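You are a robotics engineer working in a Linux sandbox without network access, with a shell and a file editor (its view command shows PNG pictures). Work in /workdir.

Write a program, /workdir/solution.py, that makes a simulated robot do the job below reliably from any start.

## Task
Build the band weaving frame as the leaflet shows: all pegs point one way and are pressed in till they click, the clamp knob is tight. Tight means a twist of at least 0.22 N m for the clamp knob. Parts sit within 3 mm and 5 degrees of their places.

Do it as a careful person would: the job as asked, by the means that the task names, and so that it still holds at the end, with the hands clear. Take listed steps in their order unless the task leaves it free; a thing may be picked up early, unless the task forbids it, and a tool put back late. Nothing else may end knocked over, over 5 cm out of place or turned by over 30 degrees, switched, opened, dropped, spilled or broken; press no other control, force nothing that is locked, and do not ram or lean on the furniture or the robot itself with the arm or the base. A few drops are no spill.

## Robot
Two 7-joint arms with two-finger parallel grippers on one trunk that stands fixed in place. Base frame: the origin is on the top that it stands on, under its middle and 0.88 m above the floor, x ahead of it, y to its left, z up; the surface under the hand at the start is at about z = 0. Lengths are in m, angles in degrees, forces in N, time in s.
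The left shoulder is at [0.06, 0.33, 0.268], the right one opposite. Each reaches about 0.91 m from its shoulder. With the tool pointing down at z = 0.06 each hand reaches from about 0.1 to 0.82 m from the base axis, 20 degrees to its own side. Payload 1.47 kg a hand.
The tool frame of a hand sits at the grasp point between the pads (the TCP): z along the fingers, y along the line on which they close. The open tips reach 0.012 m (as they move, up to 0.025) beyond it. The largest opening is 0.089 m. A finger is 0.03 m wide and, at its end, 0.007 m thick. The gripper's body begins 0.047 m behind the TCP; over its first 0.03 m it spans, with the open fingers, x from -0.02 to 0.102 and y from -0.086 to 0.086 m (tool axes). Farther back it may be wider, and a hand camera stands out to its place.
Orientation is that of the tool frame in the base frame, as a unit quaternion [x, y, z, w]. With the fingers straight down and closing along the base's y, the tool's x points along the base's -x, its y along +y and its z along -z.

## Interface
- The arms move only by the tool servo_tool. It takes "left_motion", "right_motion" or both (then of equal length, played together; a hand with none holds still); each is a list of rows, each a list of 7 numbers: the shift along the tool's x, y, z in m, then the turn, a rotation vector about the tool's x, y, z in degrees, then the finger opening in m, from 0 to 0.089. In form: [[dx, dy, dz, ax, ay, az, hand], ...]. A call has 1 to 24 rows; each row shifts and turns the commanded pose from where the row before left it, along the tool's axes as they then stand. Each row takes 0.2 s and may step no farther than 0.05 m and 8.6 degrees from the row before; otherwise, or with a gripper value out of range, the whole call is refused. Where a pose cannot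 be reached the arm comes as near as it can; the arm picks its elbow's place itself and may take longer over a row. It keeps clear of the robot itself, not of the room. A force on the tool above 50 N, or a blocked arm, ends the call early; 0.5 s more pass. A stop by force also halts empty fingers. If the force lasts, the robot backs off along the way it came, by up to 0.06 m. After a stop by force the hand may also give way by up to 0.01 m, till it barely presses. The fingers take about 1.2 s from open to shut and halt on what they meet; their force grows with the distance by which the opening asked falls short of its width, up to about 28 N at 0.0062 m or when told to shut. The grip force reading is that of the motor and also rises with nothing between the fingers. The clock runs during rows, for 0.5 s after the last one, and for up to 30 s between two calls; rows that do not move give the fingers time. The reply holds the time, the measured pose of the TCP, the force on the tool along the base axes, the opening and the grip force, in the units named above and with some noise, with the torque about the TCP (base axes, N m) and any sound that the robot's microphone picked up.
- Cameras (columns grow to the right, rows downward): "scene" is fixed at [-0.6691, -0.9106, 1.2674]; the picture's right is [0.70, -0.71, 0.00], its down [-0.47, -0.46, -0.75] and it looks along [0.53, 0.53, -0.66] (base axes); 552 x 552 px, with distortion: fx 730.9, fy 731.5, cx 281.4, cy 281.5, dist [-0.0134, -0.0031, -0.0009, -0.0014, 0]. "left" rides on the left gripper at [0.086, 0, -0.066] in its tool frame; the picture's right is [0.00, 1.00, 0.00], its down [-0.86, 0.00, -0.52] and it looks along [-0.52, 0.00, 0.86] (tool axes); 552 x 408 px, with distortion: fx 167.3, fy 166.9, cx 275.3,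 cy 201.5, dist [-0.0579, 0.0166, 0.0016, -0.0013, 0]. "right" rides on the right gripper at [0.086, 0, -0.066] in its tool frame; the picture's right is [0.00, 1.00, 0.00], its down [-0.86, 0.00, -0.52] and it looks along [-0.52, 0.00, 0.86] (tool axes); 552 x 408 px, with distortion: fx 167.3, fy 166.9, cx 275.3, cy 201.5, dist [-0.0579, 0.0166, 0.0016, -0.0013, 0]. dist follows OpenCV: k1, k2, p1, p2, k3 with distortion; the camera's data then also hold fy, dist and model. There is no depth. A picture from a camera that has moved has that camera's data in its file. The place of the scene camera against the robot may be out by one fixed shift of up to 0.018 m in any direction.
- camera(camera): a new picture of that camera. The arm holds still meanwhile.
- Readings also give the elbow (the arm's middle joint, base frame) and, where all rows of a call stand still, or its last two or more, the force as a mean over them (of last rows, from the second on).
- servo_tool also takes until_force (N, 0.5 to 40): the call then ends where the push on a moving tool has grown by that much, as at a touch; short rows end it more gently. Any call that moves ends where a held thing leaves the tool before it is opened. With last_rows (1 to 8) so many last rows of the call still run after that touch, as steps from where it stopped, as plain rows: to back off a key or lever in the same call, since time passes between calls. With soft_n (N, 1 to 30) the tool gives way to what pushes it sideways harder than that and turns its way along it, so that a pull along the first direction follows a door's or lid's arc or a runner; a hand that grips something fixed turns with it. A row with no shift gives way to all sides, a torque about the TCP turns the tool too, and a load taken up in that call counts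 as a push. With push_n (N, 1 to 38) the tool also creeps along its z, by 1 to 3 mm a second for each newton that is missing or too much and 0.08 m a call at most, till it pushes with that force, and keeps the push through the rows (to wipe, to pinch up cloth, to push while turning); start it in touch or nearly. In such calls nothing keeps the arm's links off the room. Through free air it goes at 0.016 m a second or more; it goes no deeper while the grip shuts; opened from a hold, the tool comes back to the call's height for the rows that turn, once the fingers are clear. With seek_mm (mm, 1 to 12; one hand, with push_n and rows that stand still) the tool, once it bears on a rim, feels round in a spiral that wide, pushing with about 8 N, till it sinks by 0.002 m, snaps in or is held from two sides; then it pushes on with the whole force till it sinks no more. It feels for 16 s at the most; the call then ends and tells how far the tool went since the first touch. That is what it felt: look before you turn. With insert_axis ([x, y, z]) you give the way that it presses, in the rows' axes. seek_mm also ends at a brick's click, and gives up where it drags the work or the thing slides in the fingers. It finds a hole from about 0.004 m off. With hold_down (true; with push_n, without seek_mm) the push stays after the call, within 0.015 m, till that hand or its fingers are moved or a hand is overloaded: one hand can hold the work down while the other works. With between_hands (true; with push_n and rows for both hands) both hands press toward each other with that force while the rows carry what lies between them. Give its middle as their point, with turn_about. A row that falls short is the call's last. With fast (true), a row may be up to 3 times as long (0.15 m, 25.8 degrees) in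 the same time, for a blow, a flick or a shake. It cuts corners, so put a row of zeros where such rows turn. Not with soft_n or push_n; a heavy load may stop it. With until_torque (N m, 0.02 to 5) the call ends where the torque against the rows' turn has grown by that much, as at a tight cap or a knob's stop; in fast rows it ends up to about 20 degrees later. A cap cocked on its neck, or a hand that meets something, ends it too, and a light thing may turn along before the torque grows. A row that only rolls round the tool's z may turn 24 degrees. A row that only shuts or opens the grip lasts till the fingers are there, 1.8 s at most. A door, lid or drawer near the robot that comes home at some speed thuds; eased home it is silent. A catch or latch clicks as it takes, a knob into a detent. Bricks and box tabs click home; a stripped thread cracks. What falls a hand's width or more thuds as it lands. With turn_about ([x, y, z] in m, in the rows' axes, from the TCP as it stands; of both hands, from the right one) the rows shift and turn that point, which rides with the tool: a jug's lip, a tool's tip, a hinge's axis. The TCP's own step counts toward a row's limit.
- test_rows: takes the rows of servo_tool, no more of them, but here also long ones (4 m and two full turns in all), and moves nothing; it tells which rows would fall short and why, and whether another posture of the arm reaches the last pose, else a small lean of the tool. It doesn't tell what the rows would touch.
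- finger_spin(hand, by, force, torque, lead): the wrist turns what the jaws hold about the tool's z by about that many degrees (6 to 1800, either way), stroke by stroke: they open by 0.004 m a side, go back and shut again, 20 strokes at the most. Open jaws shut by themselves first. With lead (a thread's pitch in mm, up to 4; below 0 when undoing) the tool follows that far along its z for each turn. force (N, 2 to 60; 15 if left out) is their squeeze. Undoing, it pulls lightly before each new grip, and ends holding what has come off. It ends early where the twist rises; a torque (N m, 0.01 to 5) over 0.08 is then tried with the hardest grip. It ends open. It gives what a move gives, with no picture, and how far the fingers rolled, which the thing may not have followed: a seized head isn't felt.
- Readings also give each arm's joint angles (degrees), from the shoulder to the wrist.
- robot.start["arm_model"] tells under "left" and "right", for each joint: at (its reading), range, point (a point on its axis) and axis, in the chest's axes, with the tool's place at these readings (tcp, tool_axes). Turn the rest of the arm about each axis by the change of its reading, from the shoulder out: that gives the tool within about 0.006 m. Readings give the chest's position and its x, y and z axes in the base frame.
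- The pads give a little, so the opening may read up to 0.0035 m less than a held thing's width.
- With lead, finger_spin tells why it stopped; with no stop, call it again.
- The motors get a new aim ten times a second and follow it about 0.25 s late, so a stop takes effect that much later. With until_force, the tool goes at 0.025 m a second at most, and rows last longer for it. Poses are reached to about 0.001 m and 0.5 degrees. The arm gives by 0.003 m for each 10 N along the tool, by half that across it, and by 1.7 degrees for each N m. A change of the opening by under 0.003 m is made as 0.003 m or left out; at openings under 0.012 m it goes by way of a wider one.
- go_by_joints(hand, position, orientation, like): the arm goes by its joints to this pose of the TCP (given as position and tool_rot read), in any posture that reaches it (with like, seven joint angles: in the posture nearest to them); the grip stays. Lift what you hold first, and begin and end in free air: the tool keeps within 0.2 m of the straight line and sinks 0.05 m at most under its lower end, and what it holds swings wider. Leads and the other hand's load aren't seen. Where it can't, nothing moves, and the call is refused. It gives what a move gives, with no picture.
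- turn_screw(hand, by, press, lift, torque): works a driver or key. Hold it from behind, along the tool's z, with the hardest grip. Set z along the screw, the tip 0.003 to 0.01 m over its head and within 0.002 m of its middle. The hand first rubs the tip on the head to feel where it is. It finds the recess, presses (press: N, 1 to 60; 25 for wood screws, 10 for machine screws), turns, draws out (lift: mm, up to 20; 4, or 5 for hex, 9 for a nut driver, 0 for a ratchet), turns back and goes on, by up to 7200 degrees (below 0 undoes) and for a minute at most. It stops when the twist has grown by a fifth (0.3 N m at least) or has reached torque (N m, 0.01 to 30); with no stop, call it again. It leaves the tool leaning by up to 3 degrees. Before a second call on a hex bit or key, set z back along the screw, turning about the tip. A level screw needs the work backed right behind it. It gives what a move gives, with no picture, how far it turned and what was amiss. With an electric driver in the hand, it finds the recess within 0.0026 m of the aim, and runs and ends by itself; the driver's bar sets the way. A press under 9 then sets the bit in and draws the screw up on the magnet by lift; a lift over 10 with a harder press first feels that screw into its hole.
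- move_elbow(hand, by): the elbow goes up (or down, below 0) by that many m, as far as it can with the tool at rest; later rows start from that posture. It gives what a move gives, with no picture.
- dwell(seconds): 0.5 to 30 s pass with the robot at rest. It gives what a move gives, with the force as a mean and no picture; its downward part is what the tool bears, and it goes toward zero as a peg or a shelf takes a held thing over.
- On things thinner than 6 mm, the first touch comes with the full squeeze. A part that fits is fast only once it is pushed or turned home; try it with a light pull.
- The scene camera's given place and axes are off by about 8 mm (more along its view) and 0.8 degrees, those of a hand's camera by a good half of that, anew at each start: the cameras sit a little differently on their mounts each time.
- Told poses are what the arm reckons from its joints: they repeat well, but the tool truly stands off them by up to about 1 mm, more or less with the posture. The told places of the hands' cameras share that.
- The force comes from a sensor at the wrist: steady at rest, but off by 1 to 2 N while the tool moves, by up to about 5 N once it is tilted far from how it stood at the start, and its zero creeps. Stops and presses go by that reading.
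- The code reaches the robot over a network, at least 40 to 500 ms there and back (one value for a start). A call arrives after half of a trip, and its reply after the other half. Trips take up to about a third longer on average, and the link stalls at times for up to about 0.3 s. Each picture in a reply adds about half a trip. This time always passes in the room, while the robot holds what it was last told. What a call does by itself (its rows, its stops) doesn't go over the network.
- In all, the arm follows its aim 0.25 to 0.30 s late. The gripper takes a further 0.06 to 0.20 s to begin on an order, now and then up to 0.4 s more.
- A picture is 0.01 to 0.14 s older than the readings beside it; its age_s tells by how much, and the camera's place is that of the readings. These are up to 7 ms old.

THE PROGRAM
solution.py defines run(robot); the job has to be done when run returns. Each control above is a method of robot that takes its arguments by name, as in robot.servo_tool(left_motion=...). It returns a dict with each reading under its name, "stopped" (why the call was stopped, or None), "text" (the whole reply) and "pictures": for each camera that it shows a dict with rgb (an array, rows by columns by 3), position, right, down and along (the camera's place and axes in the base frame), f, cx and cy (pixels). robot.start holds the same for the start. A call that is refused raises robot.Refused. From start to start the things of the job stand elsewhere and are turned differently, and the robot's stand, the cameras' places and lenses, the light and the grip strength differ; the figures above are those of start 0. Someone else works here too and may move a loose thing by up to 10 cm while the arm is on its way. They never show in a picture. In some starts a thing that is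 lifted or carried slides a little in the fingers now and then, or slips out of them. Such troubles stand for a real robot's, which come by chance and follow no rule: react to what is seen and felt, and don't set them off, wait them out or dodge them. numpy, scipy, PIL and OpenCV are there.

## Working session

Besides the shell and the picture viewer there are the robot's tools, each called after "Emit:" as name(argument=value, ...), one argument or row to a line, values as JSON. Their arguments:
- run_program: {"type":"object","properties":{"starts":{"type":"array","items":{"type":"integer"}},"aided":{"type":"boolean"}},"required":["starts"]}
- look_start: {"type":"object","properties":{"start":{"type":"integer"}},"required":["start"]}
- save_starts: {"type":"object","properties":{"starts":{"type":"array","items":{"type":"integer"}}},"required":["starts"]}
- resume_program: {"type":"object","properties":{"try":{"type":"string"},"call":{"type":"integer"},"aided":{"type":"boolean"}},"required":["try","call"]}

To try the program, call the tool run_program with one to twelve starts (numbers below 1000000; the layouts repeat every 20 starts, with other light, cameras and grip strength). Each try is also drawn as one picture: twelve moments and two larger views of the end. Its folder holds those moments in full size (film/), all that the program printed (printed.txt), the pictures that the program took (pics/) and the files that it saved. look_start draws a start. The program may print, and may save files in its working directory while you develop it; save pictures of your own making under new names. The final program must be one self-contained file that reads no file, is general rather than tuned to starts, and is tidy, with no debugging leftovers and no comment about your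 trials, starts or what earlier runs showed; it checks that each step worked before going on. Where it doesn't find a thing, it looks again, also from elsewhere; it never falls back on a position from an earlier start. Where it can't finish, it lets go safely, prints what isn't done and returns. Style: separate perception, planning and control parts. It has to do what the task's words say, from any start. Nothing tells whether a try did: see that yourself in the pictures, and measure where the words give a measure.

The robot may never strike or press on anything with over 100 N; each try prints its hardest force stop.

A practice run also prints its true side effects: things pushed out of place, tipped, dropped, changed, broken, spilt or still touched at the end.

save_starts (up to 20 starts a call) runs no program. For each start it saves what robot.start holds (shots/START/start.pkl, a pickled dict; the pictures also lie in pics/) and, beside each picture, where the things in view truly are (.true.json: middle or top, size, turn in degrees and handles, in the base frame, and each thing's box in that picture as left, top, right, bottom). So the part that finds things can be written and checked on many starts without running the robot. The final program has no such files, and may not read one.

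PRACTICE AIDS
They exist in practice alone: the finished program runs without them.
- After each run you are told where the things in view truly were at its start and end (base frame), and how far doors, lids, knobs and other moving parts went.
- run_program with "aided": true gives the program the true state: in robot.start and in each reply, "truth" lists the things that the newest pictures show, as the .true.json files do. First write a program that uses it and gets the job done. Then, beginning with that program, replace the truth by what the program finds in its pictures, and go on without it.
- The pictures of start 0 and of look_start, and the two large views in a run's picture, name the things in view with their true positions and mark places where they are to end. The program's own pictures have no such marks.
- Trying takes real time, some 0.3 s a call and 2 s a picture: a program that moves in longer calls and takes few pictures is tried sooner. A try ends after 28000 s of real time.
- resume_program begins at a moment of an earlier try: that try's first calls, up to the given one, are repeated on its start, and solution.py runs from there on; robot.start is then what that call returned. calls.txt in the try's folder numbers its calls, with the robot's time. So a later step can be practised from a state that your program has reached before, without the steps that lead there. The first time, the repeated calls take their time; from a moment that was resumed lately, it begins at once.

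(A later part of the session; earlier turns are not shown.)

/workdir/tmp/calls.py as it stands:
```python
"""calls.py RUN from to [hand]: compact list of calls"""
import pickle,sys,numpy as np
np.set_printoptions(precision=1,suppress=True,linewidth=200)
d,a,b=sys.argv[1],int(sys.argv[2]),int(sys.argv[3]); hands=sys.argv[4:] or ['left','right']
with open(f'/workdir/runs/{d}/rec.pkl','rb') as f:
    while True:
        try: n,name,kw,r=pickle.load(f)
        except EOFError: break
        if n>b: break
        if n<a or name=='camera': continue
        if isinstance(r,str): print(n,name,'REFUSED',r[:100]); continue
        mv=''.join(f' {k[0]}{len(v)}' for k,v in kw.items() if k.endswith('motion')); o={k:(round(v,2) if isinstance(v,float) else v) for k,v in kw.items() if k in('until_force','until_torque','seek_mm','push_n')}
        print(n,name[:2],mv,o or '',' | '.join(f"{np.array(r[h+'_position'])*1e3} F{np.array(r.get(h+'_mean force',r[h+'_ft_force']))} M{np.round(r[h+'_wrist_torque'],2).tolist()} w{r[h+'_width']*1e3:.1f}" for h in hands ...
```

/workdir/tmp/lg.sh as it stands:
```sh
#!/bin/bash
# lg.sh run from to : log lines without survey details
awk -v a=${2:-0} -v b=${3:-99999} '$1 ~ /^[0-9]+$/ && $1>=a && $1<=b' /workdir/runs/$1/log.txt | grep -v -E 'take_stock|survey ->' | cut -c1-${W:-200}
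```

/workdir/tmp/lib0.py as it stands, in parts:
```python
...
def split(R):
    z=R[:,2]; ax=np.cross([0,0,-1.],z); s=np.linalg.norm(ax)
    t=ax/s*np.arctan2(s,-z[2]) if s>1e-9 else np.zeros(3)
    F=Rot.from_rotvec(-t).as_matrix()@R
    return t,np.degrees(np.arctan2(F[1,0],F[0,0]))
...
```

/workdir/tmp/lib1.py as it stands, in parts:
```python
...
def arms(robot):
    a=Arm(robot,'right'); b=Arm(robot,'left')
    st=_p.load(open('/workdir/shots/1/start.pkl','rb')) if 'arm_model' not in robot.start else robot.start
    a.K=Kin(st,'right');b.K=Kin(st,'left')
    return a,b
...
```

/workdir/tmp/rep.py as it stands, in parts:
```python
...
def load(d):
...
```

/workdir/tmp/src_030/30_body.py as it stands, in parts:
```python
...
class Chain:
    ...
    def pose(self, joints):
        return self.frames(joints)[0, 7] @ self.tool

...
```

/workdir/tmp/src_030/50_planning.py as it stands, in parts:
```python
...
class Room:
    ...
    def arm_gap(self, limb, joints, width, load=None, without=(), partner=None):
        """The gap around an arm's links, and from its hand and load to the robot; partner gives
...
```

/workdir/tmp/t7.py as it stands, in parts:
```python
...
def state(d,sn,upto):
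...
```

```bash
cd /workdir; W=190 tmp/lg.sh 030_start1 85 165 | grep -v "step ->"; echo; W=190 tmp/lg.sh 030_start1 305 400 | grep -v "step ->"
```

```text
  95    142 === STEP setting the base before the robot
  95    142 first_pick -> g3 left c0.00 at[238 -19  64] z[-0.01, 0.0, -1.0] q[ 63   3   0 144   0  33 -35]  [0.4s]
 104    170 confirm True base err[ 0.2  0.9 -0.4] yaw 82.0/82.0 tilt 0 ev119/123,0.88
 107    177 feel -> left left[0.3 0.5 0.2] F[0.1 0.3 1. ] [0.0s]
 110    183 onward -> left c0.92 at[269 -28  63] z[-0.0, -0.0, -1.0] q[ 59   6   0 140   0  33 -20] [0.0s]
 112    184    views ['41/41'] side mount 
 112    184 sight -> base err[0.8 1.  0.2] yaw 100.0/100.0 tilt 1 ev41/41,0.81 slid[ 0.9 -0.3  0.5] [-0.3 -0.1  0. ] [0.2s]
 113    185 slide_in 
 118    192   feel -> left left[-0.2 -0.3 -3. ] F[-0.   0.2 -7.8] [0.0s]
 118    192 slide_in -> out 1.0 F[-0.   0.2 -7.8] [0.0s]
 120    197 feel -> left left[-0.2  0.1 -0.1] F[-0.2  0.4  0.3] [0.0s]
 121    197 === STEP the short post
 121    197 first_pick -> g3 left c0.53 at[ 246 -232   31] z[-0.42, -0.05, -0.91] q[  64   44    0   88   27   60 -125]  [0.8s]
 127    205 confirm True short post err[0.8 0.5 0.5] yaw -83.1/-83.0 tilt 0 ev72/72,0.98
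 129    211 feel -> left left[-0.5  0.1 -1. ] F[0.  0.3 0.8] [0.0s]
 132    216 onward -> left c0.72 at[294 -43 157] z[-0.89, -0.16, -0.42] q[ 36  33  -1  98  42 102  33] [0.0s]
 137    224 side_views -> 29 right c2.26 at[ 196 -134  223] z[-0.38, 0.66, -0.64] q[ 11 -46  -2 164  45  85  56] [1.7s]
 142    229    views ['57/60', '45/47'] side mount [ 0.1  0.  -0.8]
 142    229 sight -> short post err[0.  0.7 1.2] yaw 100.7/101.0 tilt 90 ev45/47,0.79 slid[-0.6 -0.   0.8] [-0.2  0.3  0. ] | base err[0.4 1.1 0.1] yaw 100.6/100.0 tilt 0 ev96/103,0.70 [0.5s
 143    231 slide_in 
 148    240   feel -> left left[-0.3  0.2 -3. ] F[-0.3  0.4  1.1] [0.0s]
 148    240 slide_in -> out 1.0 F[-0.3  0.4  1.1] [0.0s]
 150    247 feel -> left left[ 0.5  0.  -0.6] F[0.  0.1 0.6] [0.0s]
 151    247 TROUBLE the base is not where it was
 151    247 survey 

 308    485 feel -> right left[-0.  -0.  -0.2] F[ 0.4 -0.3 -0.2] [0.0s]
 309    485 in_place -> True warp peg err[-1.1 -0.5  0.1] yaw 100.4/100.0 tilt 89 ev39/39,0.92 [0.3s]
 309    485 === STEP peg 2 of the short post
 309    485 first_pick -> g18 left c1.78 at[209 386  43] z[0.01, -0.41, -0.91] q[-60 -30  23 177  38  54 -69]  [2.3s]
 318    500 confirm True dark peg err[-0.1 -1.   2. ] yaw -88.9/-89.0 tilt 90 ev49/51,0.98
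 320    505 feel -> left left[ 0.4 -0.9 -1.2] F[0.1 0.5 0.7] [0.0s]
 323    511 onward -> left c0.00 at[317 -40 157] z[0.0, 0.0, -1.0] q[  55    1    0  128    0   51 -114] [0.5s]
 327    518 side_views -> 34 right c1.77 at[ 330 -142  237] z[0.0, 0.77, -0.64] q[  4 -36   1 158  57  67  67] [1.6s]
 332    525    views ['29/33', '53/56'] side mount [-0.2 -0.2  0.1]
 332    525 sight -> dark peg err[-0.1  0.2  0.1] yaw 100.3/100.0 tilt 90 ev53/56,0.83 slid[ 0.6 -0.2 -0.7] [0.  0.1 0.1] | short post err[-0.1  0.3  0.7] yaw 100.5/100.0 tilt 90 ev76/84,0.7
 336    529    views ['6/7', '53/55'] side mount [-0.5  0.  -0.2]
 336    529 sight -> dark peg err[ 0.7  0.7 -0.2] yaw 100.3/101.0 tilt 90 ev53/55,0.86 slid[ 0.7 -0.1 -1.3] [0.  0.2 0.2] | short post err[0.5 0.  1. ] yaw 100.5/100.0 tilt 90 ev79/84,0.76 [
 337    531 set_against 2 right c1.15 at[234 -43 144] z[0.63, -0.73, -0.26] q[  89   25    0  119  -41  102 -113]
 345    554   feel -> right left[ 0.2  0.6 -0.4] F[ 2.1 -0.5 -0.5] [0.0s]
 351    560 close -> 2.5 True click False span 91.4 F[3.  3.3] astray[-0.1  0.4 -0.1] [0.0s]
 358    568 close -> 2.5 True click False span 87.7 F[3.2 3.3] astray[-0.1  0.3 -0.2] [0.0s]
 366    578 ['heard: snap']
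 366    578 close -> 41.0 True click True span 76.7 F[15.2 20.5] astray[-0.1  0.6  0.1] [0.0s]
 370    584 feel -> right left[ 0.3 -0.5 -0.4] F[ 2.2 -0.6 -0.6] [0.0s]
 371    591 feel -> left left[ 0.   0.3 -1.5] F[0.  0.6 0.3] [0.0s]
 372    591 TROUBLE the left arm finds no clear way
 372    591 survey 
```

```bash
cd /workdir; W=190 tmp/lg.sh 030_start9 507 600 | grep -v "step ->"; echo; W=260 tmp/lg.sh 030_start17 570 700 | grep -v "step ->" | head -40
```

```text
 507   1102 in_place -> True warp peg err[-1.6  0.2  0.1] yaw 95.0/95.0 tilt 90 ev35/39,0.91 [0.3s]
 507   1102 === STEP peg 3 of the tall post
 507   1102 first_pick -> g18 right c0.84 at[221 226  43] z[0.0, 0.21, -0.98] q[ 74  29   0 114   8  25  67]  [3.0s]
 511   1111 confirm True warp peg err[-0.8  0.4  0.8] yaw -90.2/-90.0 tilt 90 ev60/62,0.97
 513   1118 feel -> right left[-0.5 -0.8 -0.3] F[ 0.4 -0.3  0.4] [0.0s]
 516   1125 onward -> right c0.00 at[294 -14 194] z[-0.01, -0.0, -1.0] q[  53  -12    0  136    0   57 -132] [0.4s]
 521   1136 side_views -> 32 left c1.91 at[200  98 275] z[-0.38, -0.66, -0.64] q[ 17 -46   1 157  49  86  66] [1.8s]
 527   1147    views ['26/32', '49/57'] side mount [ 0.7  0.3 -0.6]
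 527   1147 sight -> warp peg err[ 1.3 -0.6 -0.1] yaw 94.9/95.0 tilt 90 ev49/57,0.77 slid[ 1.  -0.8 -0.8] [ 0.1 -1.2 -0.1] | tall post err[ 0.3  0.  -0. ] yaw 94.8/95.0 tilt 91 ev95/96,0.75 
 530   1152    views ['8/9', '50/57'] side mount [ 0.6  0.5 -0.5]
 530   1152 sight -> warp peg err[ 0.7 -0.1  0.3] yaw 95.0/94.0 tilt 92 ev50/57,0.72 slid[ 0.3 -0.4  0.5] [ 0.1  0.1 -0.2] | tall post err[0.3 0.  0.3] yaw 94.9/95.0 tilt 91 ev95/96,0.77 [0.
 532   1157 set_against 3 left c1.03 at[214 -31 178] z[0.7, 0.5, -0.52] q[ 92  15   0 118 -43  92 -36]
 539   1183   feel -> left left[ 1.   0.2 -0.1] F[ 0.8  0.1 -0.1] [0.0s]
 545   1192 close -> 2.5 True click False span 93.5 F[2.6 2.7] astray[0.  0.  0.5] [0.0s]
 553   1206 close -> 2.5 True click False span 89.2 F[2.6 3.1] astray[0.  0.1 0.5] [0.0s]
 560   1218 ['heard: snap']
 560   1218 close -> 41.0 True click True span 78.5 F[10.2 13.7] astray[ 0.1 -0.6  0.1] [0.0s]
 565   1228 feel -> left left[-0.1 -0.  -0.4] F[0.8 0.  0.1] [0.0s]
 566   1238 feel -> right left[ 0.  -0.2 -0.1] F[ 0.4 -1.1  0.5] [0.0s]
 567   1238 in_place -> True warp peg err[ 0.5 -0.3  0.5] yaw 94.8/95.0 tilt 91 ev8/11,0.97 [0.3s]
 567   1238 === STEP peg 4 of the tall post
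 567   1238 first_pick -> g5 left c0.80 at[227 318  40] z[-0.42, 0.19, -0.89] q[  11  -12    0  166   -8   54 -160]  [10.7s]
 567   1238 TROUBLE the left arm finds no clear way
 567   1238 survey 

 575   1108 feel -> right left[-0.4  0.3 -0.6] F[-0.3 -0.7  0.1] [0.0s]
 576   1108 in_place -> True warp peg err[-0.4  0.3  0.5] yaw 114.6/114.0 tilt 92 ev34/39,0.97 [0.3s]
 576   1108 === STEP peg 3 of the tall post
 576   1108 first_pick -> g6 left c1.86 at[206 424  40] z[0.42, -0.19, -0.89] q[ -93    4   -1  171 -127  -31 -144]  [2.6s]
 591   1136 confirm True warp peg err[ 1.1 -0.4  0.9] yaw -89.9/-90.0 tilt 90 ev47/50,0.95
 596   1147 feel -> left left[ 0.6 -0.5 -3.1] F[ 0.1 -1.   1.9] [0.0s]
 599   1153 onward -> left c0.01 at[272  54 194] z[-0.39, -0.18, -0.9] q[ 38 -13   1 137  24  69  52] [0.3s]
 602   1157 REFUSED go_by_joints it found no way there; nothing moved
 605   1161 REFUSED go_by_joints it found no way there; nothing moved
 606   1161 REFUSED go_by_joints it found no way there; nothing moved
 607   1161 REFUSED go_by_joints it found no way there; nothing moved
 608   1161 REFUSED go_by_joints it found no way there; nothing moved
 609   1161 REFUSED go_by_joints it found no way there; nothing moved
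 611   1166 REFUSED go_by_joints it found no way there; nothing moved
 614   1170 REFUSED go_by_joints it found no way there; nothing moved
 614   1170 TROUBLE the left arm is refused its way
 614   1170 survey 
 616   1172   REFUSED go_by_joints it found no way there; nothing moved
 619   1176   REFUSED go_by_joints it found no way there; nothing moved
 623   1181   REFUSED go_by_joints it found no way there; nothing moved
 626   1185   REFUSED go_by_joints it found no way there; nothing moved
 627   1185   REFUSED go_by_joints it found no way there; nothing moved
 631   1192   REFUSED go_by_joints it found no way there; nothing moved
 635   1197   REFUSED go_by_joints it found no way there; nothing moved
 636   1197   REFUSED go_by_joints it found no way there; nothing moved
 637   1197   REFUSED go_by_joints it found no way there; nothing moved
 639   1200   REFUSED go_by_joints it found no way there; nothing moved
 641   1202   REFUSED go_by_joints it found no way there; nothing moved
 643   1204   REFUSED go_by_joints it found no way there; nothing moved
 645   1206   REFUSED go_by_joints it found no way there; nothing moved
 649   1211   REFUSED go_by_joints it found no way there; nothing moved
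 653   1217   REFUSED go_by_joints it found no way there; nothing moved
 654   1217   REFUSED go_by_joints it found no way there; nothing moved
 654   1217 onward -> left c1.04 at[323 421  43] z[0.42, 0.0, -0.91] q[ 19 -13 -30 165 127  -2  42] [0.1s]
 661   1232 MOVED warp peg [-1. -2. 11.] to [339. 420.  55.] yaw -90.0 -90.0 tilt 90
 661   1232 slide_in 
 666   1241   feel -> left left[ 0.3  0.1 -1.7] F[-0.4 -0.6  0.8] [0.0s]
 666   1241 slide_in -> out -0.3 F[-0.4 -0.6  0.8] [0.0s]
 668   1246 feel -> left left[0.4 0.  0.5] F[-0.1 -0.6  0.3] [0.0s]
```

```bash
cd /workdir; cat src/30_body.py; cat > tmp/t17.py <<'E'
from t7 import *
d,sn,a,b=sys.argv[1],*map(int,sys.argv[2:5])
job,rec=state(d,sn,a)
for n,name,kw,r in rec:
    if a<=n<=b and name=='go_by_joints':
        arm=job.control.arms[kw['hand']]
        q=np.array([kw['like']]); print(n,kw['hand'],q[0].round().astype(int),(np.array(kw['position'])*1e3).round().astype(int),arm.chain.pose(q[0])[:3,2].round(2).tolist(),'got','REF' if isinstance(r,str) else np.round(r[kw['hand']+'_joint angles']).astype(int),round(job.room.arm_gap(arm,q,.016)[0]*1e3))
E
cd tmp; python3 t17.py 030_start17 576 577 660
```

```text
# ======================================================================================
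# The robot's body: kinematics, and balls (x, y, z, radius) that enclose it
# ======================================================================================

HANDS = ('left', 'right')
WIDEST = 0.089

# A hand camera's place on its tool, and a line of sight that passes well clear of the fingers.
CAMERA_PLACE, CAMERA_SIGHT = np.array([0.086, 0, -0.066]), unit(np.array([-0.2, 0, 1.0]))

FOLDED = (0, 0, 0, 180, 0, 0, 0)
JOINT_MARGIN = np.array([8, 6, 8, 4, 6, 6, 6], float)

# Link number, then the ball about the right shoulder in the folded posture.
LINK_BALLS = np.array([
    (0, 0, 0, -.255, .064), (0, 0, 0, -.21, .052), (0, 0, 0, -.17, .052), (0, 0, 0, -.13, .052),
    (1, 0, 0, -.07, .055), (1, 0, 0, 0, .06), (1, 0, .04, 0, .056),
    (2, 0, .08, 0, .054), (2, 0, .075, .05, .052), (2, 0, .075, .1, .048), (2, 0, .02, .11, .054),
    (2, 0, 0, .16, .052),
    (3, 0, 0, .21, .05), (3, .025, 0, .255, .05), (3, .052, 0, .293, .054),
    (4, .052, -.06, .293, .052), (4, .1, -.06, .26, .05), (4, .12, -.025, .215, .05),
    (4, .13, 0, .15, .048),
    (5, .13, 0, .1, .046), (5, .13, -.03, .05, .044), (5, .13, -.055, 0, .042),
    (5, .13, -.06, -.055, .044),
    (6, .13, 0, -.05, .048), (6, .168, 0, -.05, .045), (6, .206, 0, -.04, .044),
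    (6, .206, 0, -.075, .042), (6, .206, 0, -.105, .041),
    (7, .206, 0, -.135, .041)])

# The stand between the arms.
STAND_BALLS = np.array(
    [(0, 0, .02, .062), (0.01, 0, .07, .05), (.05, 0, .09, .035)]
    + [(-.17 * s, 0, .11 + .61 * s, .04) for s in np.linspace(0, 1, 15)]
    + [(-.15, y, z, .12) for y in (-.05, .05) for z in (.78, .9)])

HOUSING_BALLS = np.vstack([
    np.c_[grid((-.015, 0, .015), spaced(-.04, .04, .016), (-.058, -.076)), np.full(36, .013)],
    np.c_[grid((-.015, .015), (-.03, 0, .03), (-.1, -.125)), np.full(12, .023)],
    [(-.044, y, z, .016) for y in (-.007, .007) for z in (-.09, -.108)],
    [(x, y, z, .012) for x, z in ((.097, -.074), (.102, -.084), (.082, -.084), (.086, -.092))
     for y in (-.006, .006)],
    [(.068, 0, -.101, .009), (.052, 0, -.112, .009), (0, .047, -.165, .012),
     (0, -.047, -.165, .012)]])


def finger_reach(width):
    """How far the finger tips lie beyond the TCP at this opening."""
    return 0.055 * np.sqrt(1 - (width / 0.11 - 0.164) ** 2) - 0.030


def finger_balls(width):
    tip, pad = finger_reach(width), width / 2
    elbow = np.array([0.048 + 0.36 * width, -0.039 - 3.4 * width ** 2])
    root = np.array([pad + 0.018, tip - 0.05])
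    one = [(x, pad + .0035, tip - z, .0037) for x in (-.011, -.004, .004, .011)
           for z in (.0037, .011)]
    one += [(x, pad + .0065, tip - z, .007) for x in (-.008, .008) for z in (.02, .03, .04)]
    one += [(x, *root, .011) for x in (-.006, .006)]
    one += [(0, *(root + (elbow - root) * share), .009) for share in (0.5, 1.0)]
    one += [(0, (elbow[0] + .045) / 2, (elbow[1] - .085) / 2, .01)]
    return np.vstack([one, np.array(one) * (1, -1, 1, 1)])


def gripper_boxes(width):
    """Boxes in the tool's frame that cover the gripper as its camera sees it."""
    tip, pad = finger_reach(width), width / 2
    one = np.array([((-.016, pad - .0005, tip - .025), (.016, pad + .011, tip + .001)),
                    ((-.016, pad - .0005, tip - .062), (.016, pad + .02, tip - .025)),
                    ((-.017, pad + .003, -.08), (.017, .06 + .36 * width, tip - .04))])
    return [((-.03, -.058, -.15), (.031, .058, -.046)), *one, *np.sort(one * (1, -1, 1), 1)]


class Chain:
    """One arm's kinematics, from the model that the robot tells; joints in degrees."""

    def __init__(self, start, hand):
        model = start['arm_model'][hand]
        chest = np.array(start['chest axes']).T
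        self.hand = hand
        self.low, self.high = np.array(model['range'], float).T
        self.zero = np.array(model['at'], float)
        self.points = np.array(model['point']) @ chest.T + start['chest position']
        self.axes = unit(np.array(model['axis']) @ chest.T)
        self.tool = shift(chest @ model['tcp'] + start['chest position'])
        self.tool[:3, :3] = Rotation.from_matrix(chest @ np.array(model['tool_axes']).T).as_matrix()
        self.shoulder = self.points[0]
        self.sense = np.sign(self.axes[0, 2])
        self.links = LINK_BALLS[:, 0].astype(int)
        at_zero = np.linalg.inv(self.frames(FOLDED)[0])[self.links]
        centres = LINK_BALLS[:, 1:4] * (1, self.sense, 1) + self.shoulder
        self.centres = np.einsum('nij,nj->ni', at_zero[:, :3, :3], centres) + at_zero[:, :3, 3]
        self.radii = LINK_BALLS[:, 4]

    def frames(self, joints):
        """How each link (0 is the foot) has moved from the told posture."""
        angles = np.radians(np.atleast_2d(joints) - self.zero)[..., None, None]
        cross = np.cross(np.eye(3), self.axes[:, None])
        steps = np.tile(np.eye(4), angles.shape[:2] + (1, 1))
        steps[..., :3, :3] += np.sin(angles) * cross + (1 - np.cos(angles)) * (cross @ cross)
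        steps[..., :3, 3] = self.points - np.einsum('njab,jb->nja', steps[..., :3, :3], self.points)
        frames = [np.broadcast_to(np.eye(4), steps[:, 0].shape)]
        for joint in range(7):
            frames.append(frames[-1] @ steps[:, joint])
        return np.stack(frames, 1)

    def pose(self, joints):
        return self.frames(joints)[0, 7] @ self.tool

    def body(self, joints):
        """The middles of the link balls and the tool's pose, for each posture."""
        frames = self.frames(joints)
        own = frames[:, self.links]
        centres = np.einsum('nkij,kj->nki', own[..., :3, :3], self.centres) + own[..., :3, 3]
        return centres, frames[:, 7] @ self.tool

    def solve(self, poses, joints, settle=True):
        """Joints for each pose from its seed, and whether they reach it.

        With settle, the elbow also drifts up over the line from the shoulder to the wrist.
        """
        joints = np.array(joints, float)
        low, high = self.low + JOINT_MARGIN, self.high - JOINT_MARGIN
        error = np.ones(len(joints))
        busy = np.arange(len(joints))
        for step in range(45):
            q, goal = joints[busy], poses[busy]
            frames = self.frames(q)
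            tool = frames[:, 7] @ self.tool
            axes = np.einsum('njab,jb->nja', frames[:, :7, :3, :3], self.axes)
            points = np.einsum('njab,jb->nja', frames[:, :7, :3, :3], self.points) + frames[:, :7, :3, 3]
            twist = Rotation.from_matrix(goal[:, :3, :3] @ tool[:, :3, :3].transpose(0, 2, 1)).as_rotvec()
            miss = np.hstack([goal[:, :3, 3] - tool[:, :3, 3], 0.3 * twist])
            error[busy] = abs(miss).max(1)
            jacobian = np.concatenate([np.cross(axes, tool[:, None, :3, 3] - points), 0.3 * axes], 2)
            drift = np.zeros_like(q)
            if settle and step < 20:
                drift[:, 2] = -0.3 * np.radians(q[:, 2])
            for _ in range(2):
                rest = miss - np.einsum('nja,nj->na', jacobian, drift)
                normal = jacobian.transpose(0, 2, 1) @ jacobian + 3e-4 * np.eye(6)
                move = drift + (jacobian @ np.linalg.solve(normal, rest[..., None]))[..., 0]
                free = ~(((q <= low) & (move < 0)) | ((q >= high) & (move > 0)))
                jacobian, drift = jacobian * free[..., None], drift * free
            move /= np.maximum(1, abs(move).max(1, keepdims=True) / 0.4)
            joints[busy] = np.clip(q + np.degrees(move), low, high)
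            if not settle or step >= 20:
                busy = busy[error[busy] > 1e-4]
            if not len(busy):
                break
        return joints, error < 5e-4

    def seeds(self, pose):
        """Postures to start from: the elbow up, the wrist bent either way."""
        wrist = apply(pose, (0, 0, -0.247)) - self.shoulder
        first = self.sense * heading_of(wrist)
        return [(first, -10, 0, 125, fifth, sixth, last)
                for fifth, sixth in ((0, 65), (70, 70), (-70, 70), (150, -50), (-150, -50))
                for last in (-110, 0, 110)]
577 right [ 31 -11   9 112   6  86  22] [347 -61 319] [-0.15, -0.02, -0.99] got [ 31 -11   8 112   6  86  22] 40
578 right [  3 -27  19 106   7 110  15] [ 300 -183  424] [-0.17, -0.09, -0.98] got [  3 -27  19 106   7 110  15] 40
579 right [-25 -42  30 101   9 134   7] [ 195 -224  478] [-0.28, -0.2, -0.94] got [-25 -42  29 101   9 134   7] 40
580 right [-44 -36  15 109   4 113   4] [ 279 -409  448] [-0.14, -0.0, -0.99] got [-42 -36  14 109   4 113   5] 40
581 right [-62 -30   0 118   0  92   0] [ 208 -608  391] [0.0, 0.0, -1.0] got [-63 -30   1 118   1  92   0] 40
583 left [-69 -31   2 124 -29  58 -18] [158 754 454] [-0.2, 0.63, -0.75] got [-67 -31   2 124 -30  58 -18] 40
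584 left [-74 -32   4 130 -59  23 -36] [208 798 530] [-0.04, 0.95, -0.31] got [-72 -32   2 129 -61  24 -35] 40
585 left [-79 -33   5 135 -89 -11 -54] [308 736 494] [0.43, 0.88, -0.21] got [-76 -34   3 136 -89  -9 -55] 40
586 left [ -84  -35    6  141 -119  -45  -72] [322 595 361] [0.69, 0.45, -0.57] got [ -81  -34    4  141 -120  -44  -71] 40
587 left [ -89  -36    7  147 -149  -79  -90] [206 424 280] [0.42, -0.19, -0.89] got [ -84  -36    4  147 -150  -78  -87] 29
588 left [ -80  -35    3  133 -151  -89  -77] [206 424 360] [0.42, -0.19, -0.89] got [ -80  -36    3  133 -151  -89  -77] 31
589 left [ -84  -26    3  149 -147  -69  -95] [218 453 237] [0.46, -0.19, -0.87] got [ -80  -26    0  149 -148  -68  -93] 40
590 left [ -89  -17    3  166 -143  -48 -113] [206 424 120] [0.42, -0.19, -0.89] got [ -85  -17    0  165 -144  -48 -111] 16
600 left [ -82  -35    3  146 -151  -78  -86] [206 424 280] [0.42, -0.2, -0.89] got [ -78  -35    1  146 -152  -77  -84] 34
601 left [ -55  -30    0  144 -117  -47  -58] [405 458 338] [0.81, 0.02, -0.58] got [ -53  -30   -1  144 -118  -46  -57] 40
602 left [-32 -25   0 141 -82 -18 -31] [530 455 396] [0.9, 0.21, -0.39] got REF 40
603 left [ -56  -30    2  134 -124  -52  -45] [404 458 388] [0.81, 0.02, -0.58] got [ -56  -30    2  134 -124  -52  -45] 40
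604 left [-37 -27   1 130 -95 -23 -25] [524 465 499] [0.95, 0.22, -0.23] got [-36 -27   0 130 -95 -22 -25] 40
605 left [-19 -24   0 125 -66   7  -4] [577 462 536] [0.88, 0.42, -0.24] got REF 40
606 left [-37 -32   0 140 -67   1 -31] [485 571 459] [0.74, 0.59, -0.32] got REF 40
607 left [-43 -28   0 127 -71   6 -19] [469 642 553] [0.65, 0.74, -0.19] got REF 40
608 left [-34 -30   1 139 -70  -5  20] [518 512 456] [0.84, 0.45, -0.31] got REF 40
609 left [-23 -35  -1 138 -60   6  -1] [514 483 507] [0.84, 0.47, -0.27] got REF 40
610 left [ -53  -30   -1  144 -118  -46  -57] [404 458 338] [0.81, 0.02, -0.58] got [ -51  -30   -3  144 -119  -45  -56] 40
611 left [-54 -30  -2 137 -89 -11 -42] [422 647 457] [0.69, 0.66, -0.28] got REF 40
612 left [ -56  -29    3  123 -129  -57  -35] [404 458 438] [0.82, 0.02, -0.58] got [ -56  -30    3  123 -129  -57  -36] 40
613 left [-38 -27   2 123 -99 -28 -18] [527 436 540] [0.98, 0.13, -0.18] got [-37 -26   2 123 -99 -28 -17] 40
614 left [-19 -24   1 123 -69   0   0] [585 428 565] [0.94, 0.31, -0.16] got REF 40
615 left [-36 -27   0 130 -95 -22 -25] [524 465 498] [0.95, 0.22, -0.23] got [-36 -28   0 130 -95 -22 -25] 40
616 left [-42 -28   0 127 -71   7 -19] [468 642 552] [0.65, 0.74, -0.19] got REF 40
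617 left [ -51  -30   -3  144 -119  -45  -56] [404 458 338] [0.82, 0.02, -0.58] got [ -49  -30   -4  144 -119  -45  -55] 40
618 left [-52 -30  -3 137 -90 -10 -41] [421 648 458] [0.69, 0.66, -0.28] got [-51 -30  -4 136 -94 -10 -38] 40
619 left [-55 -30  -2 131 -60  24 -28] [303 766 497] [0.18, 0.91, -0.38] got REF 40
620 left [ -53  -30   -1  135 -109  -31  -41] [440 549 433] [0.86, 0.35, -0.37] got [ -51  -30   -3  135 -110  -30  -41] 40
621 left [ -56  -30    2  134 -124  -52  -45] [404 458 389] [0.81, 0.02, -0.58] got [ -54  -30    1  133 -125  -52  -44] 40
622 left [ -56  -30    1  130 -100  -23  -35] [447 593 501] [0.83, 0.51, -0.23] got [ -55  -30    0  130 -101  -23  -34] 40
623 left [-57 -30   1 127 -75   6 -26] [377 720 565] [0.46, 0.88, -0.15] got REF 40
624 left [ -49  -30   -4  144 -119  -45  -55] [404 459 339] [0.82, 0.03, -0.58] got [ -48  -30   -5  144 -120  -44  -55] 40
625 left [-51 -29  -4 134 -96 -14 -44] [433 636 468] [0.74, 0.61, -0.27] got [ -50  -29   -5  133 -100  -14  -40] 40
626 left [-53 -27  -3 124 -72  17 -33] [343 764 557] [0.3, 0.93, -0.21] got REF 40
627 left [-44 -31  -2 142 -74   2   9] [439 633 424] [0.63, 0.68, -0.37] got REF 40
628 left [ -64  -32   -2  140 -126  -45  -62] [357 539 352] [0.76, 0.25, -0.6] got [ -62  -32   -4  139 -127  -45  -62] 40
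629 left [ -78  -35    1  146 -152  -77  -84] [206 424 280] [0.42, -0.2, -0.89] got [ -74  -35   -2  146 -153  -76  -82] 34
630 left [ -72  -34   -1  140 -122  -42  -66] [334 583 368] [0.73, 0.41, -0.55] got [ -70  -34   -2  140 -124  -42  -64] 40
631 left [-69 -33  -1 135 -92  -9 -49] [322 728 497] [0.47, 0.86, -0.21] got REF 40
632 left [ -77  -35    1  143 -137  -60  -75] [280 504 308] [0.63, 0.12, -0.77] got [ -74  -34   -1  143 -138  -59  -74] 40
633 left [ -84  -36    4  147 -150  -78  -87] [206 424 280] [0.42, -0.19, -0.89] got [ -79  -35    1  146 -152  -77  -84] 33
634 left [ -76  -34    1  141 -121  -43  -67] [329 587 367] [0.71, 0.43, -0.55] got [ -74  -34   -1  141 -122  -42  -67] 40
635 left [-72 -33   1 135 -91  -9 -51] [316 730 497] [0.46, 0.87, -0.21] got REF 40
636 left [-55 -39  -1 145 -89 -15 -39] [404 601 453] [0.74, 0.62, -0.26] got REF 40
637 left [-71 -33  -1 135 -92  -9 -50] [315 731 496] [0.46, 0.86, -0.21] got REF 40
638 left [ -55  -30    0  130 -101  -23  -34] [447 594 502] [0.83, 0.51, -0.23] got [ -54  -30   -1  130 -102  -22  -34] 40
639 left [-56 -30   0 127 -76   6 -25] [377 720 566] [0.46, 0.88, -0.14] got REF 40
640 left [-51 -30  -4 136 -94 -10 -38] [421 648 458] [0.7, 0.66, -0.28] got [-52 -30  -3 136 -96 -11 -35] 40
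641 left [-56 -30  -2 130 -64  23 -24] [303 769 508] [0.17, 0.92, -0.34] got REF 40
642 left [-36 -28   0 130 -95 -22 -25] [524 465 498] [0.95, 0.23, -0.23] got [-35 -28  -1 130 -95 -21 -26] 40
643 left [-42 -28   0 127 -71   7 -20] [468 641 550] [0.65, 0.74, -0.19] got REF 40
644 left [ -48  -30   -5  144 -120  -44  -55] [403 458 338] [0.82, 0.03, -0.58] got [ -46  -31   -7  144 -120  -43  -55] 40
645 left [-50 -31  -5 138 -90  -9 -41] [420 647 457] [0.69, 0.66, -0.28] got REF 40
646 left [ -50  -31   -2  134 -126  -49  -43] [402 459 388] [0.82, 0.03, -0.57] got [ -50  -31   -2  134 -126  -50  -43] 40
647 left [ -50  -30   -4  134 -113  -32  -42] [439 543 433] [0.86, 0.32, -0.39] got [ -50  -30   -4  134 -113  -32  -41] 40
648 left [ -50  -29   -5  133 -100  -14  -40] [433 636 468] [0.74, 0.61, -0.27] got [ -50  -28   -5  132 -101  -14  -39] 40
649 left [-53 -27  -4 123 -76  17 -29] [343 766 566] [0.3, 0.94, -0.18] got REF 40
650 left [ -67  -32    0  140 -126  -46  -63] [352 543 351] [0.75, 0.27, -0.61] got [ -68  -32    0  140 -125  -46  -64] 40
651 left [ -84  -36    4  147 -150  -78  -87] [206 424 280] [0.42, -0.19, -0.89] got [ -79  -35    1  146 -152  -77  -84] 33
652 left [ -76  -34    1  141 -121  -43  -68] [329 588 367] [0.71, 0.43, -0.55] got [ -74  -34    0  141 -122  -42  -66] 40
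653 left [-73 -33   1 135 -91  -9 -51] [315 731 496] [0.45, 0.87, -0.21] got REF 40
654 left [-55 -39  -1 145 -89 -15 -39] [404 601 453] [0.74, 0.62, -0.26] got REF 40
655 left [-58 -33  -7 144 -88 -38 -50] [406 573 457] [0.9, 0.38, -0.22] got [-56 -33  -8 144 -89 -37 -50] 40
656 left [-42 -32 -13 148 -53 -35 -34] [425 596 517] [0.9, 0.44, -0.01] got [-41 -32 -14 148 -52 -35 -35] 40
657 left [-27 -31 -19 151 -19 -31 -18] [422 641 503] [0.83, 0.55, -0.01] got [-26 -31 -19 151 -18 -31 -18] 40
658 left [-11 -29 -25 155  16 -27  -2] [418 666 415] [0.77, 0.6, -0.22] got [-11 -29 -25 155  16 -28  -1] 40
659 left [  5 -28 -32 158  51 -24  15] [409 635 284] [0.69, 0.51, -0.51] got [  4 -28 -32 159  48 -24  17] 40
660 left [ 20 -27 -38 162  85 -20  31] [379 545 158] [0.58, 0.28, -0.77] got [ 17 -26 -35 162  86 -18  30] 40
```

```bash
cd /workdir; cat > tmp/t18.py <<'E'
import pickle,glob,numpy as np,os
rows=[]
for f in sorted(glob.glob('/workdir/runs/0[23]*/rec.pkl')):
    last=None
    with open(f,'rb') as fh:
        while True:
            try: n,name,kw,r=pickle.load(fh)
            except EOFError: break
            if name=='go_by_joints' and last is not None:
                h=kw['hand']; q0=np.array(last[h+'_joint angles']); q1=np.array(kw['like'])
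                rows.append((f.split('/')[3],n,h,q0,q1,last[h+'_grip_force'],last[h+'_width'],r if isinstance(r,str) else None, None if isinstance(r,str) else np.array(r[h+'_joint angles']),np.array(last[h+'_position']),np.array(kw['position'])))
            if isinstance(r,dict) and name!='camera': last={k:v for k,v in r.items() if k!='pictures'}
pickle.dump(rows,open('/workdir/tmp/gbj.pkl','wb'))
print(len(rows),sum(r[7] is not None for r in rows))
for r in rows:
    if r[0]=='030_start17' and r[1]>600: continue
    if r[7] or r[3][5]*r[4][5]<0 or abs(r[4][5])<8:
        if r[7] or r[5]>8 and r[6]>.008: print(r[0],r[1],r[2],r[3].round().astype(int),r[4].round().astype(int),'grip',r[5],r[6],(r[7] or 'ok')[:50])
print('empty crossings ok',sum(1 for r in rows if not r[7] and r[3][5]*r[4][5]<0 and not(r[5]>8 and r[6]>.008)))
E
python3 tmp/t18.py
```

```text
4366 28
027_start4 110 left [ 61  -2   8 134 -52  61  97] [ 91  19   2 116 -44  58 125] grip 0.0 0.0522 it found no way there; nothing moved
029_start1 297 left [ -41  -27   25  146 -132  -24   88] [ -14  -25   15  130 -108   -1   47] grip 28.2 0.0155 ok
029_start17 324 left [ -41  -23    7  152 -119  -30   66] [-16 -22   5 140 -86 -12  29] grip 28.2 0.0156 it found no way there; nothing moved
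029_start17 325 left [ -41  -23    7  152 -119  -30   66] [-21 -28   7 152 -93  -3  36] grip 28.2 0.0156 it found no way there; nothing moved
029_start17 327 left [-24 -30   8 142 -96 -12  19] [ -4 -37   7 132 -69   7 -31] grip 27.8 0.0156 ok
030_start0 189 right [ 79 -49 -54 162  72 -18 -83] [ 85 -54 -57 165  41   2 -64] grip 27.9 0.036 ok
030_start12 168 right [  20  -26   -1  134 -101  -25   73] [ 40 -24   0 130 -81   8  80] grip 24.7 0.036 ok
030_start12 697 left [ -42  -15    0  148 -124  -18   56] [-24 -15   1 139 -90   9   9] grip 25.1 0.0156 it found no way there; nothing moved
030_start12 698 left [ -42  -15    0  148 -124  -18   56] [-28 -21   0 152 -96   3  33] grip 25.1 0.0156 ok
empty crossings ok 90
```

```bash
cd /workdir; W=200 tmp/lg.sh 030_start0 682 760 | grep -v "step ->"; echo; W=200 tmp/lg.sh 030_start0 105 165 | grep -v "step ->"; echo;  W=200 tmp/lg.sh 030_start12 221 406 | grep -v "step ->"
```

```text
 682   1369 in_place -> True warp peg err[-0.3  0.4  0.2] yaw 94.7/94.0 tilt 92 ev29/39,0.93 [0.3s]
 682   1369 === STEP peg 4 of the tall post
 682   1369 first_pick -> g13 right c0.33 at[227 321  40] z[-0.42, 0.0, -0.91] q[68 64 -1 50 25 77 60]  [6.2s]
 686   1382 confirm True warp peg err[ 0.5 -0.1  1.2] yaw -90.3/-90.0 tilt 90 ev59/61,0.97
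 688   1389 feel -> right left[-0.3 -0.7  0.6] F[-0.3 -0.7  0.1] [0.0s]
 689   1392 MOVED brass washer [0. 2. 1.] to [210. 174.  19.] yaw -90.0 -90.0 tilt 0
 689   1392 MOVED clamp knob [-1.  2.  0.] to [210. 104.  18.] yaw -90.0 -90.0 tilt 0
 691   1396 onward -> right c0.21 at[301 -15 235] z[0.43, -0.15, -0.89] q[  66  -16    0  136  -31   62 -106] [1.5s]
 694   1404 side_views -> 12 left c2.26 at[260 146 344] z[0.0, -0.77, -0.64] q[  4 -59  -3 155  48  84  87] [1.8s]
 699   1413    views ['10/11', '50/52'] side mount [-0.4 -1.3 -0.1]
 699   1413 sight -> warp peg err[ 0.5  0.6 -0.5] yaw 94.8/95.0 tilt 91 ev50/52,0.73 slid[ 0.5 -0.1 -1.4] [-0. -0. -0.] | tall post err[-0.9  0.1 -1. ] yaw 94.4/95.0 tilt 91 ev92/93,0.78 [0.7s]
 700   1416 set_against 1 left c1.22 at[224 -32 217] z[0.79, 0.54, -0.28] q[ 95  20   0 113 -50 105 -36]
 701   1419 TROUBLE there is no room for a hand at the post
 702   1433 feel -> right left[-0.5  0.  -0.3] F[ 0.5 -0.6  0.2] [0.0s]
 702   1433 survey 
 741   1501 === STEP peg 4 of the tall post
 741   1501 onward -> right c0.21 at[303 -14 237] z[0.42, -0.16, -0.9] q[  66  -16    0  135  -30   62 -107] [1.5s]
 747   1516 STOP go_by_joints stopped (right hand): the held thing left the tool; the commanded pose is now the measured one
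 747   1516 ['heard: thud']
 747   1516 TROUBLE the warp peg slipped out of the right hand

 112    241 confirm True short post err[-1.6  1.   0.1] yaw -86.3/-86.0 tilt 0 ev72/72,0.96
 118    251 feel -> right left[ -2.1  -0.6 -42.2] F[ 0.  -0.3  3.3] [0.0s]
 118    251 TROUBLE the hand meets something on its way to the short post
 119    253 feel -> right left[-0.2  0.6  0.9] F[-0.5  0.  -0.5] [0.0s]
 119    253 survey 

 221    361 in_place -> True tall post err[ 0.   0.5 -0.7] yaw 104.8/105.0 tilt 90 ev82/82,0.85 [0.2s]
 221    361 === STEP peg 1 of the short post
 221    361 first_pick -> g4 right c0.26 at[329 323  38] z[0.21, 0.0, -0.98] q[  71   58    0   62  -13   57 -103]  [3.5s]
 229    375 confirm True warp peg err[-0.7  0.7  0.6] yaw -89.6/-90.0 tilt 90 ev49/50,0.93
 232    381 feel -> right left[-0.  -0.1  0.1] F[-0.3 -0.1  0. ] [0.0s]
 235    387 onward -> right c0.00 at[349 -66 100] z[-0.2, -0.05, -0.98] q[ 40   4   0 133   6  53  21] [0.5s]
 238    392 side_views -> 15 left c2.13 at[331  92 209] z[0.0, -0.77, -0.64] q[ 23 -30  -4 159  63  51  67] [1.0s]
 243    399    views ['34/36', '31/42'] side mount [-0.6  0.2 -0.8]
 243    399 sight -> warp peg err[-1.7 -0.1  2.5] yaw 104.9/105.0 tilt 90 ev31/42,0.78 slid[-2.3 -0.2  2.2] [ 0.  -5.  -0.1] | short post err[-1.1  0.3  0.1] yaw 104.8/105.0 tilt 90 ev66/79,0.84 [1.8s
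 243    399 onward -> right c0.40 at[348 -61  98] z[-0.01, -0.42, -0.91] q[ 50  12   1 124 -17  65  48] [0.5s]
 249    411 MOVED warp peg [ 3.  0. -1.] to [369. -61.  85.] yaw 105.0 106.0 tilt 86
 249    411 side_views -> 2 left c3.68 at[246  84 210] z[0.0, -0.77, -0.64] q[ 27 -54   3 174  63  51  80] [2.4s]
 254    418    views ['29/34', '29/45'] side mount [-0.8  0.1  0.3]
 254    418 sight -> warp peg err[-4.9 -2.9 -1.9] yaw 104.8/106.0 tilt 86 ev29/45,0.22 slid[-3.4 -3.2 -3.9] [-0.   0.1  0.1] | short post err[-1.  -0.1  0.3] yaw 104.6/105.0 tilt 90 ev57/62,0.00 [1.6s
 255    421 set_against 10 left c0.29 at[261 -89  99] z[0.69, 0.18, -0.7] q[  82   16    0  126  -55   59 -135]
 266    443   feel -> left left[ 0.2 -0.2 -0.5] F[-0.8  0.2 -0.2] [0.0s]
 276    455 close -> 2.5 True click False span 97.4 F[4.6 4.9] astray[-0.   0.   0.7] [0.0s]
 285    465 close -> 2.5 True click False span 93.7 F[2.9 3. ] astray[-0.1  0.3  1.3] [0.0s]
 295    477 MOVED short frame post [ 2. -1.  0.] to [297. -81. 119.] yaw 105.0 105.0 tilt 91
 299    482 close -> 41.0 False click False span 75.6 F[23.6 27.1] astray[ 0.  -0.   0.3] [0.1s]
 306    492 feel -> left left[-0.4  0.4 -1.1] F[-1.   0.5 -0.3] [0.0s]
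 316    507 feel -> right left[0.5 0.4 0.2] F[ 0.7  0.  -1.2] [0.0s]
 316    507 TROUBLE the peg has not clicked
 316    507 survey 
 368    580 === STEP peg 1 of the short post
 368    580 set_against 1 left c0.71 at[406 -41 101] z[-0.35, -0.35, -0.87] q[  36   21    0  115   36   56 -123]
 373    594   MOVED short frame post [-4.  0.  0.] to [293. -81. 119.] yaw 105.0 105.0 tilt 89
 373    594   feel -> left left[-0.7 -0.8 -0.3] F[ 3.6  0.6 -0.3] [0.0s]
 373    594 set_against 15 right c0.66 at[259 -82 100] z[0.49, -0.13, -0.86] q[ 65 -17   1 161 -48  41 -61]
 381    608   feel -> right left[ 0.3 -0.6 -0.5] F[ 0.4 -0.1 -0.2] [0.0s]
 384    612 MOVED warp peg [-2. -1.  0.] to [341. -67.  89.] yaw 106.0 106.0 tilt 88
 393    622 MOVED warp peg [-2. -1.  0.] to [339. -68.  89.] yaw 106.0 106.0 tilt 87
 394    623 MOVED warp peg [-3.  0.  0.] to [336. -68.  89.] yaw 106.0 106.0 tilt 88
 394    623 ['heard: snap']
 394    623 close -> 41.0 True click True span 144.7 F[14.4 16.4] astray[-0.1  0.3 -0.2] [0.0s]
 398    629 feel -> right left[-0.2 -0.1  0. ] F[ 0.4 -0.3  0.2] [0.0s]
 405    640 feel -> left left[2.3 0.9 0.7] F[ 0.8  0.  -0.5] [0.0s]
 406    640 in_place -> True warp peg err[-0.4 -0.8 -2.2] yaw 104.8/106.0 tilt 88 ev27/39,0.93 [0.3s]
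 406    640 === STEP peg 2 of the short post
 406    640 first_pick -> g18 left c1.82 at[219 376  41] z[0.01, -0.41, -0.91] q[-56 -29  24 177  40  53 -67]  [2.3s]
```

```bash
cd /workdir; W=200 tmp/lg.sh 030_start0 95 112;  S=100 python3 tmp/calls.py 030_start0 109 119 right; W=200 tmp/lg.sh 030_start0 160 200; ls runs/030_start0/*.jpg | head -20; ls runs/030_start0/film
```

```text
  97    210   feel -> left left[-0.1 -0.  -1.4] F[ 0.2  0.4 -5.9] [0.0s]
  97    210 slide_in -> out -0.6 F[ 0.2  0.4 -5.9] [0.0s]
  99    212 === STEP the short post
  99    212 first_pick -> g0 right c1.39 at[ 311 -332   30] z[-0.71, -0.04, -0.71] q[ 33  23 -32 133   9  73 169]  [0.8s]
 112    241 confirm True short post err[-1.6  1.   0.1] yaw -86.3/-86.0 tilt 0 ev72/72,0.96
109 go   [ 258.  -355.9  121.2] F[-0.3 -0.1  0.1] M[0.01, -0.04, -0.01] w52.0  
110 go   [ 277.2 -342.5  112.5] F[-0.7 -0.3 -0.2] M[0.04, -0.05, -0.04] w52.0  
111 go   [ 311.2 -331.9  109.5] F[-0.2 -0.4  0. ] M[0.05, -0.01, -0.05] w52.0  
113 se  r5  [ 309.4 -331.8   73.4] F[-2.2 -0.7 12.2] M[0.46, 0.11, 0.04] w52.4  
114 se  r2  [ 311.6 -331.6   71.8] F[ 1.  -0.9 17.7] M[0.67, 0.13, -0.09] w52.8  
115 se  r2  [ 311.3 -331.2   71.8] F[ 3.4  0.2 22.5] M[0.86, 0.21, -0.22] w53.2  
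116 se  r2  [ 311.3 -331.3   71.8] F[ 5.2  1.9 28.9] M[1.12, 0.3, -0.27] w54.0  
117 se  r16 {'until_force': 6.0} [ 311.5 -331.2   71.9] F[-0.1 -0.5  3.3] M[0.17, 0.03, -0.04] w52.0 stopped in row 3 (right hand): the force on the tool changed by as much as was asked; the commanded  STOP
118 se  r3  [ 311.5 -331.1   72. ] F[ 0.  -0.3  3.3] M[0.16, 0.03, -0.01] w52.0  
119 se  r8 {'until_force': 15.0} [ 311.7 -331.7  103.1] F[-0.5  0.  -0.5] M[-0.01, 0.01, 0.0] w52.0  
 173    352 === STEP the short post
 173    352 first_pick -> g10 right c1.76 at[ 244 -336   26] z[-0.0, -0.0, -1.0] q[  96  -22  -81  162  133  -30 -125] via [ 180. -260.] [11.2s]
 180    377 confirm True short post err[-0.   0.6 -0.2] yaw -86.4/-86.0 tilt 0 ev75/75,0.98
 182    384 feel -> right left[ 0.5 -0.1  0.6] F[-0.2 -0.6 -0.4] [0.0s]
 185    390 onward -> right c2.69 at[ 180 -170   26] z[0.0, 0.0, -1.0] q[100 -53 -75 177 -72  54   7] [0.0s]
 193    403    views ['71/71'] side mount 
 193    403 sight -> short post err[0.4 0.5 0.1] yaw -0.2/0.0 tilt 1 ev71/71,0.93 slid[ 0.7 -3.4 -3.2] [-0.1  0.6  0.1] [0.2s]
 194    405 slide_in 
runs/030_start0/o0085_pick.jpg
runs/030_start0/o0092_sight.jpg
runs/030_start0/o0112_pick.jpg
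runs/030_start0/o0180_pick.jpg
runs/030_start0/o0193_sight.jpg
runs/030_start0/o0207_pick.jpg
runs/030_start0/o0221_sight.jpg
runs/030_start0/o0222_sight.jpg
runs/030_start0/o0232_check.jpg
runs/030_start0/o0241_pick.jpg
runs/030_start0/o0255_sight.jpg
runs/030_start0/o0256_sight.jpg
runs/030_start0/o0262_check.jpg
runs/030_start0/o0269_pick.jpg
runs/030_start0/o0283_sight.jpg
runs/030_start0/o0284_sight.jpg
runs/030_start0/o0335_check.jpg
runs/030_start0/o0344_pick.jpg
runs/030_start0/o0357_sight.jpg
runs/030_start0/o0358_sight.jpg
00_0s.png
01_47s.png
02_87s.png
03_146s.png
04_230s.png
05_368s.png
06_510s.png
07_741s.png
08_866s.png
09_1067s.png
10_1248s.png
11_1519s.png
```

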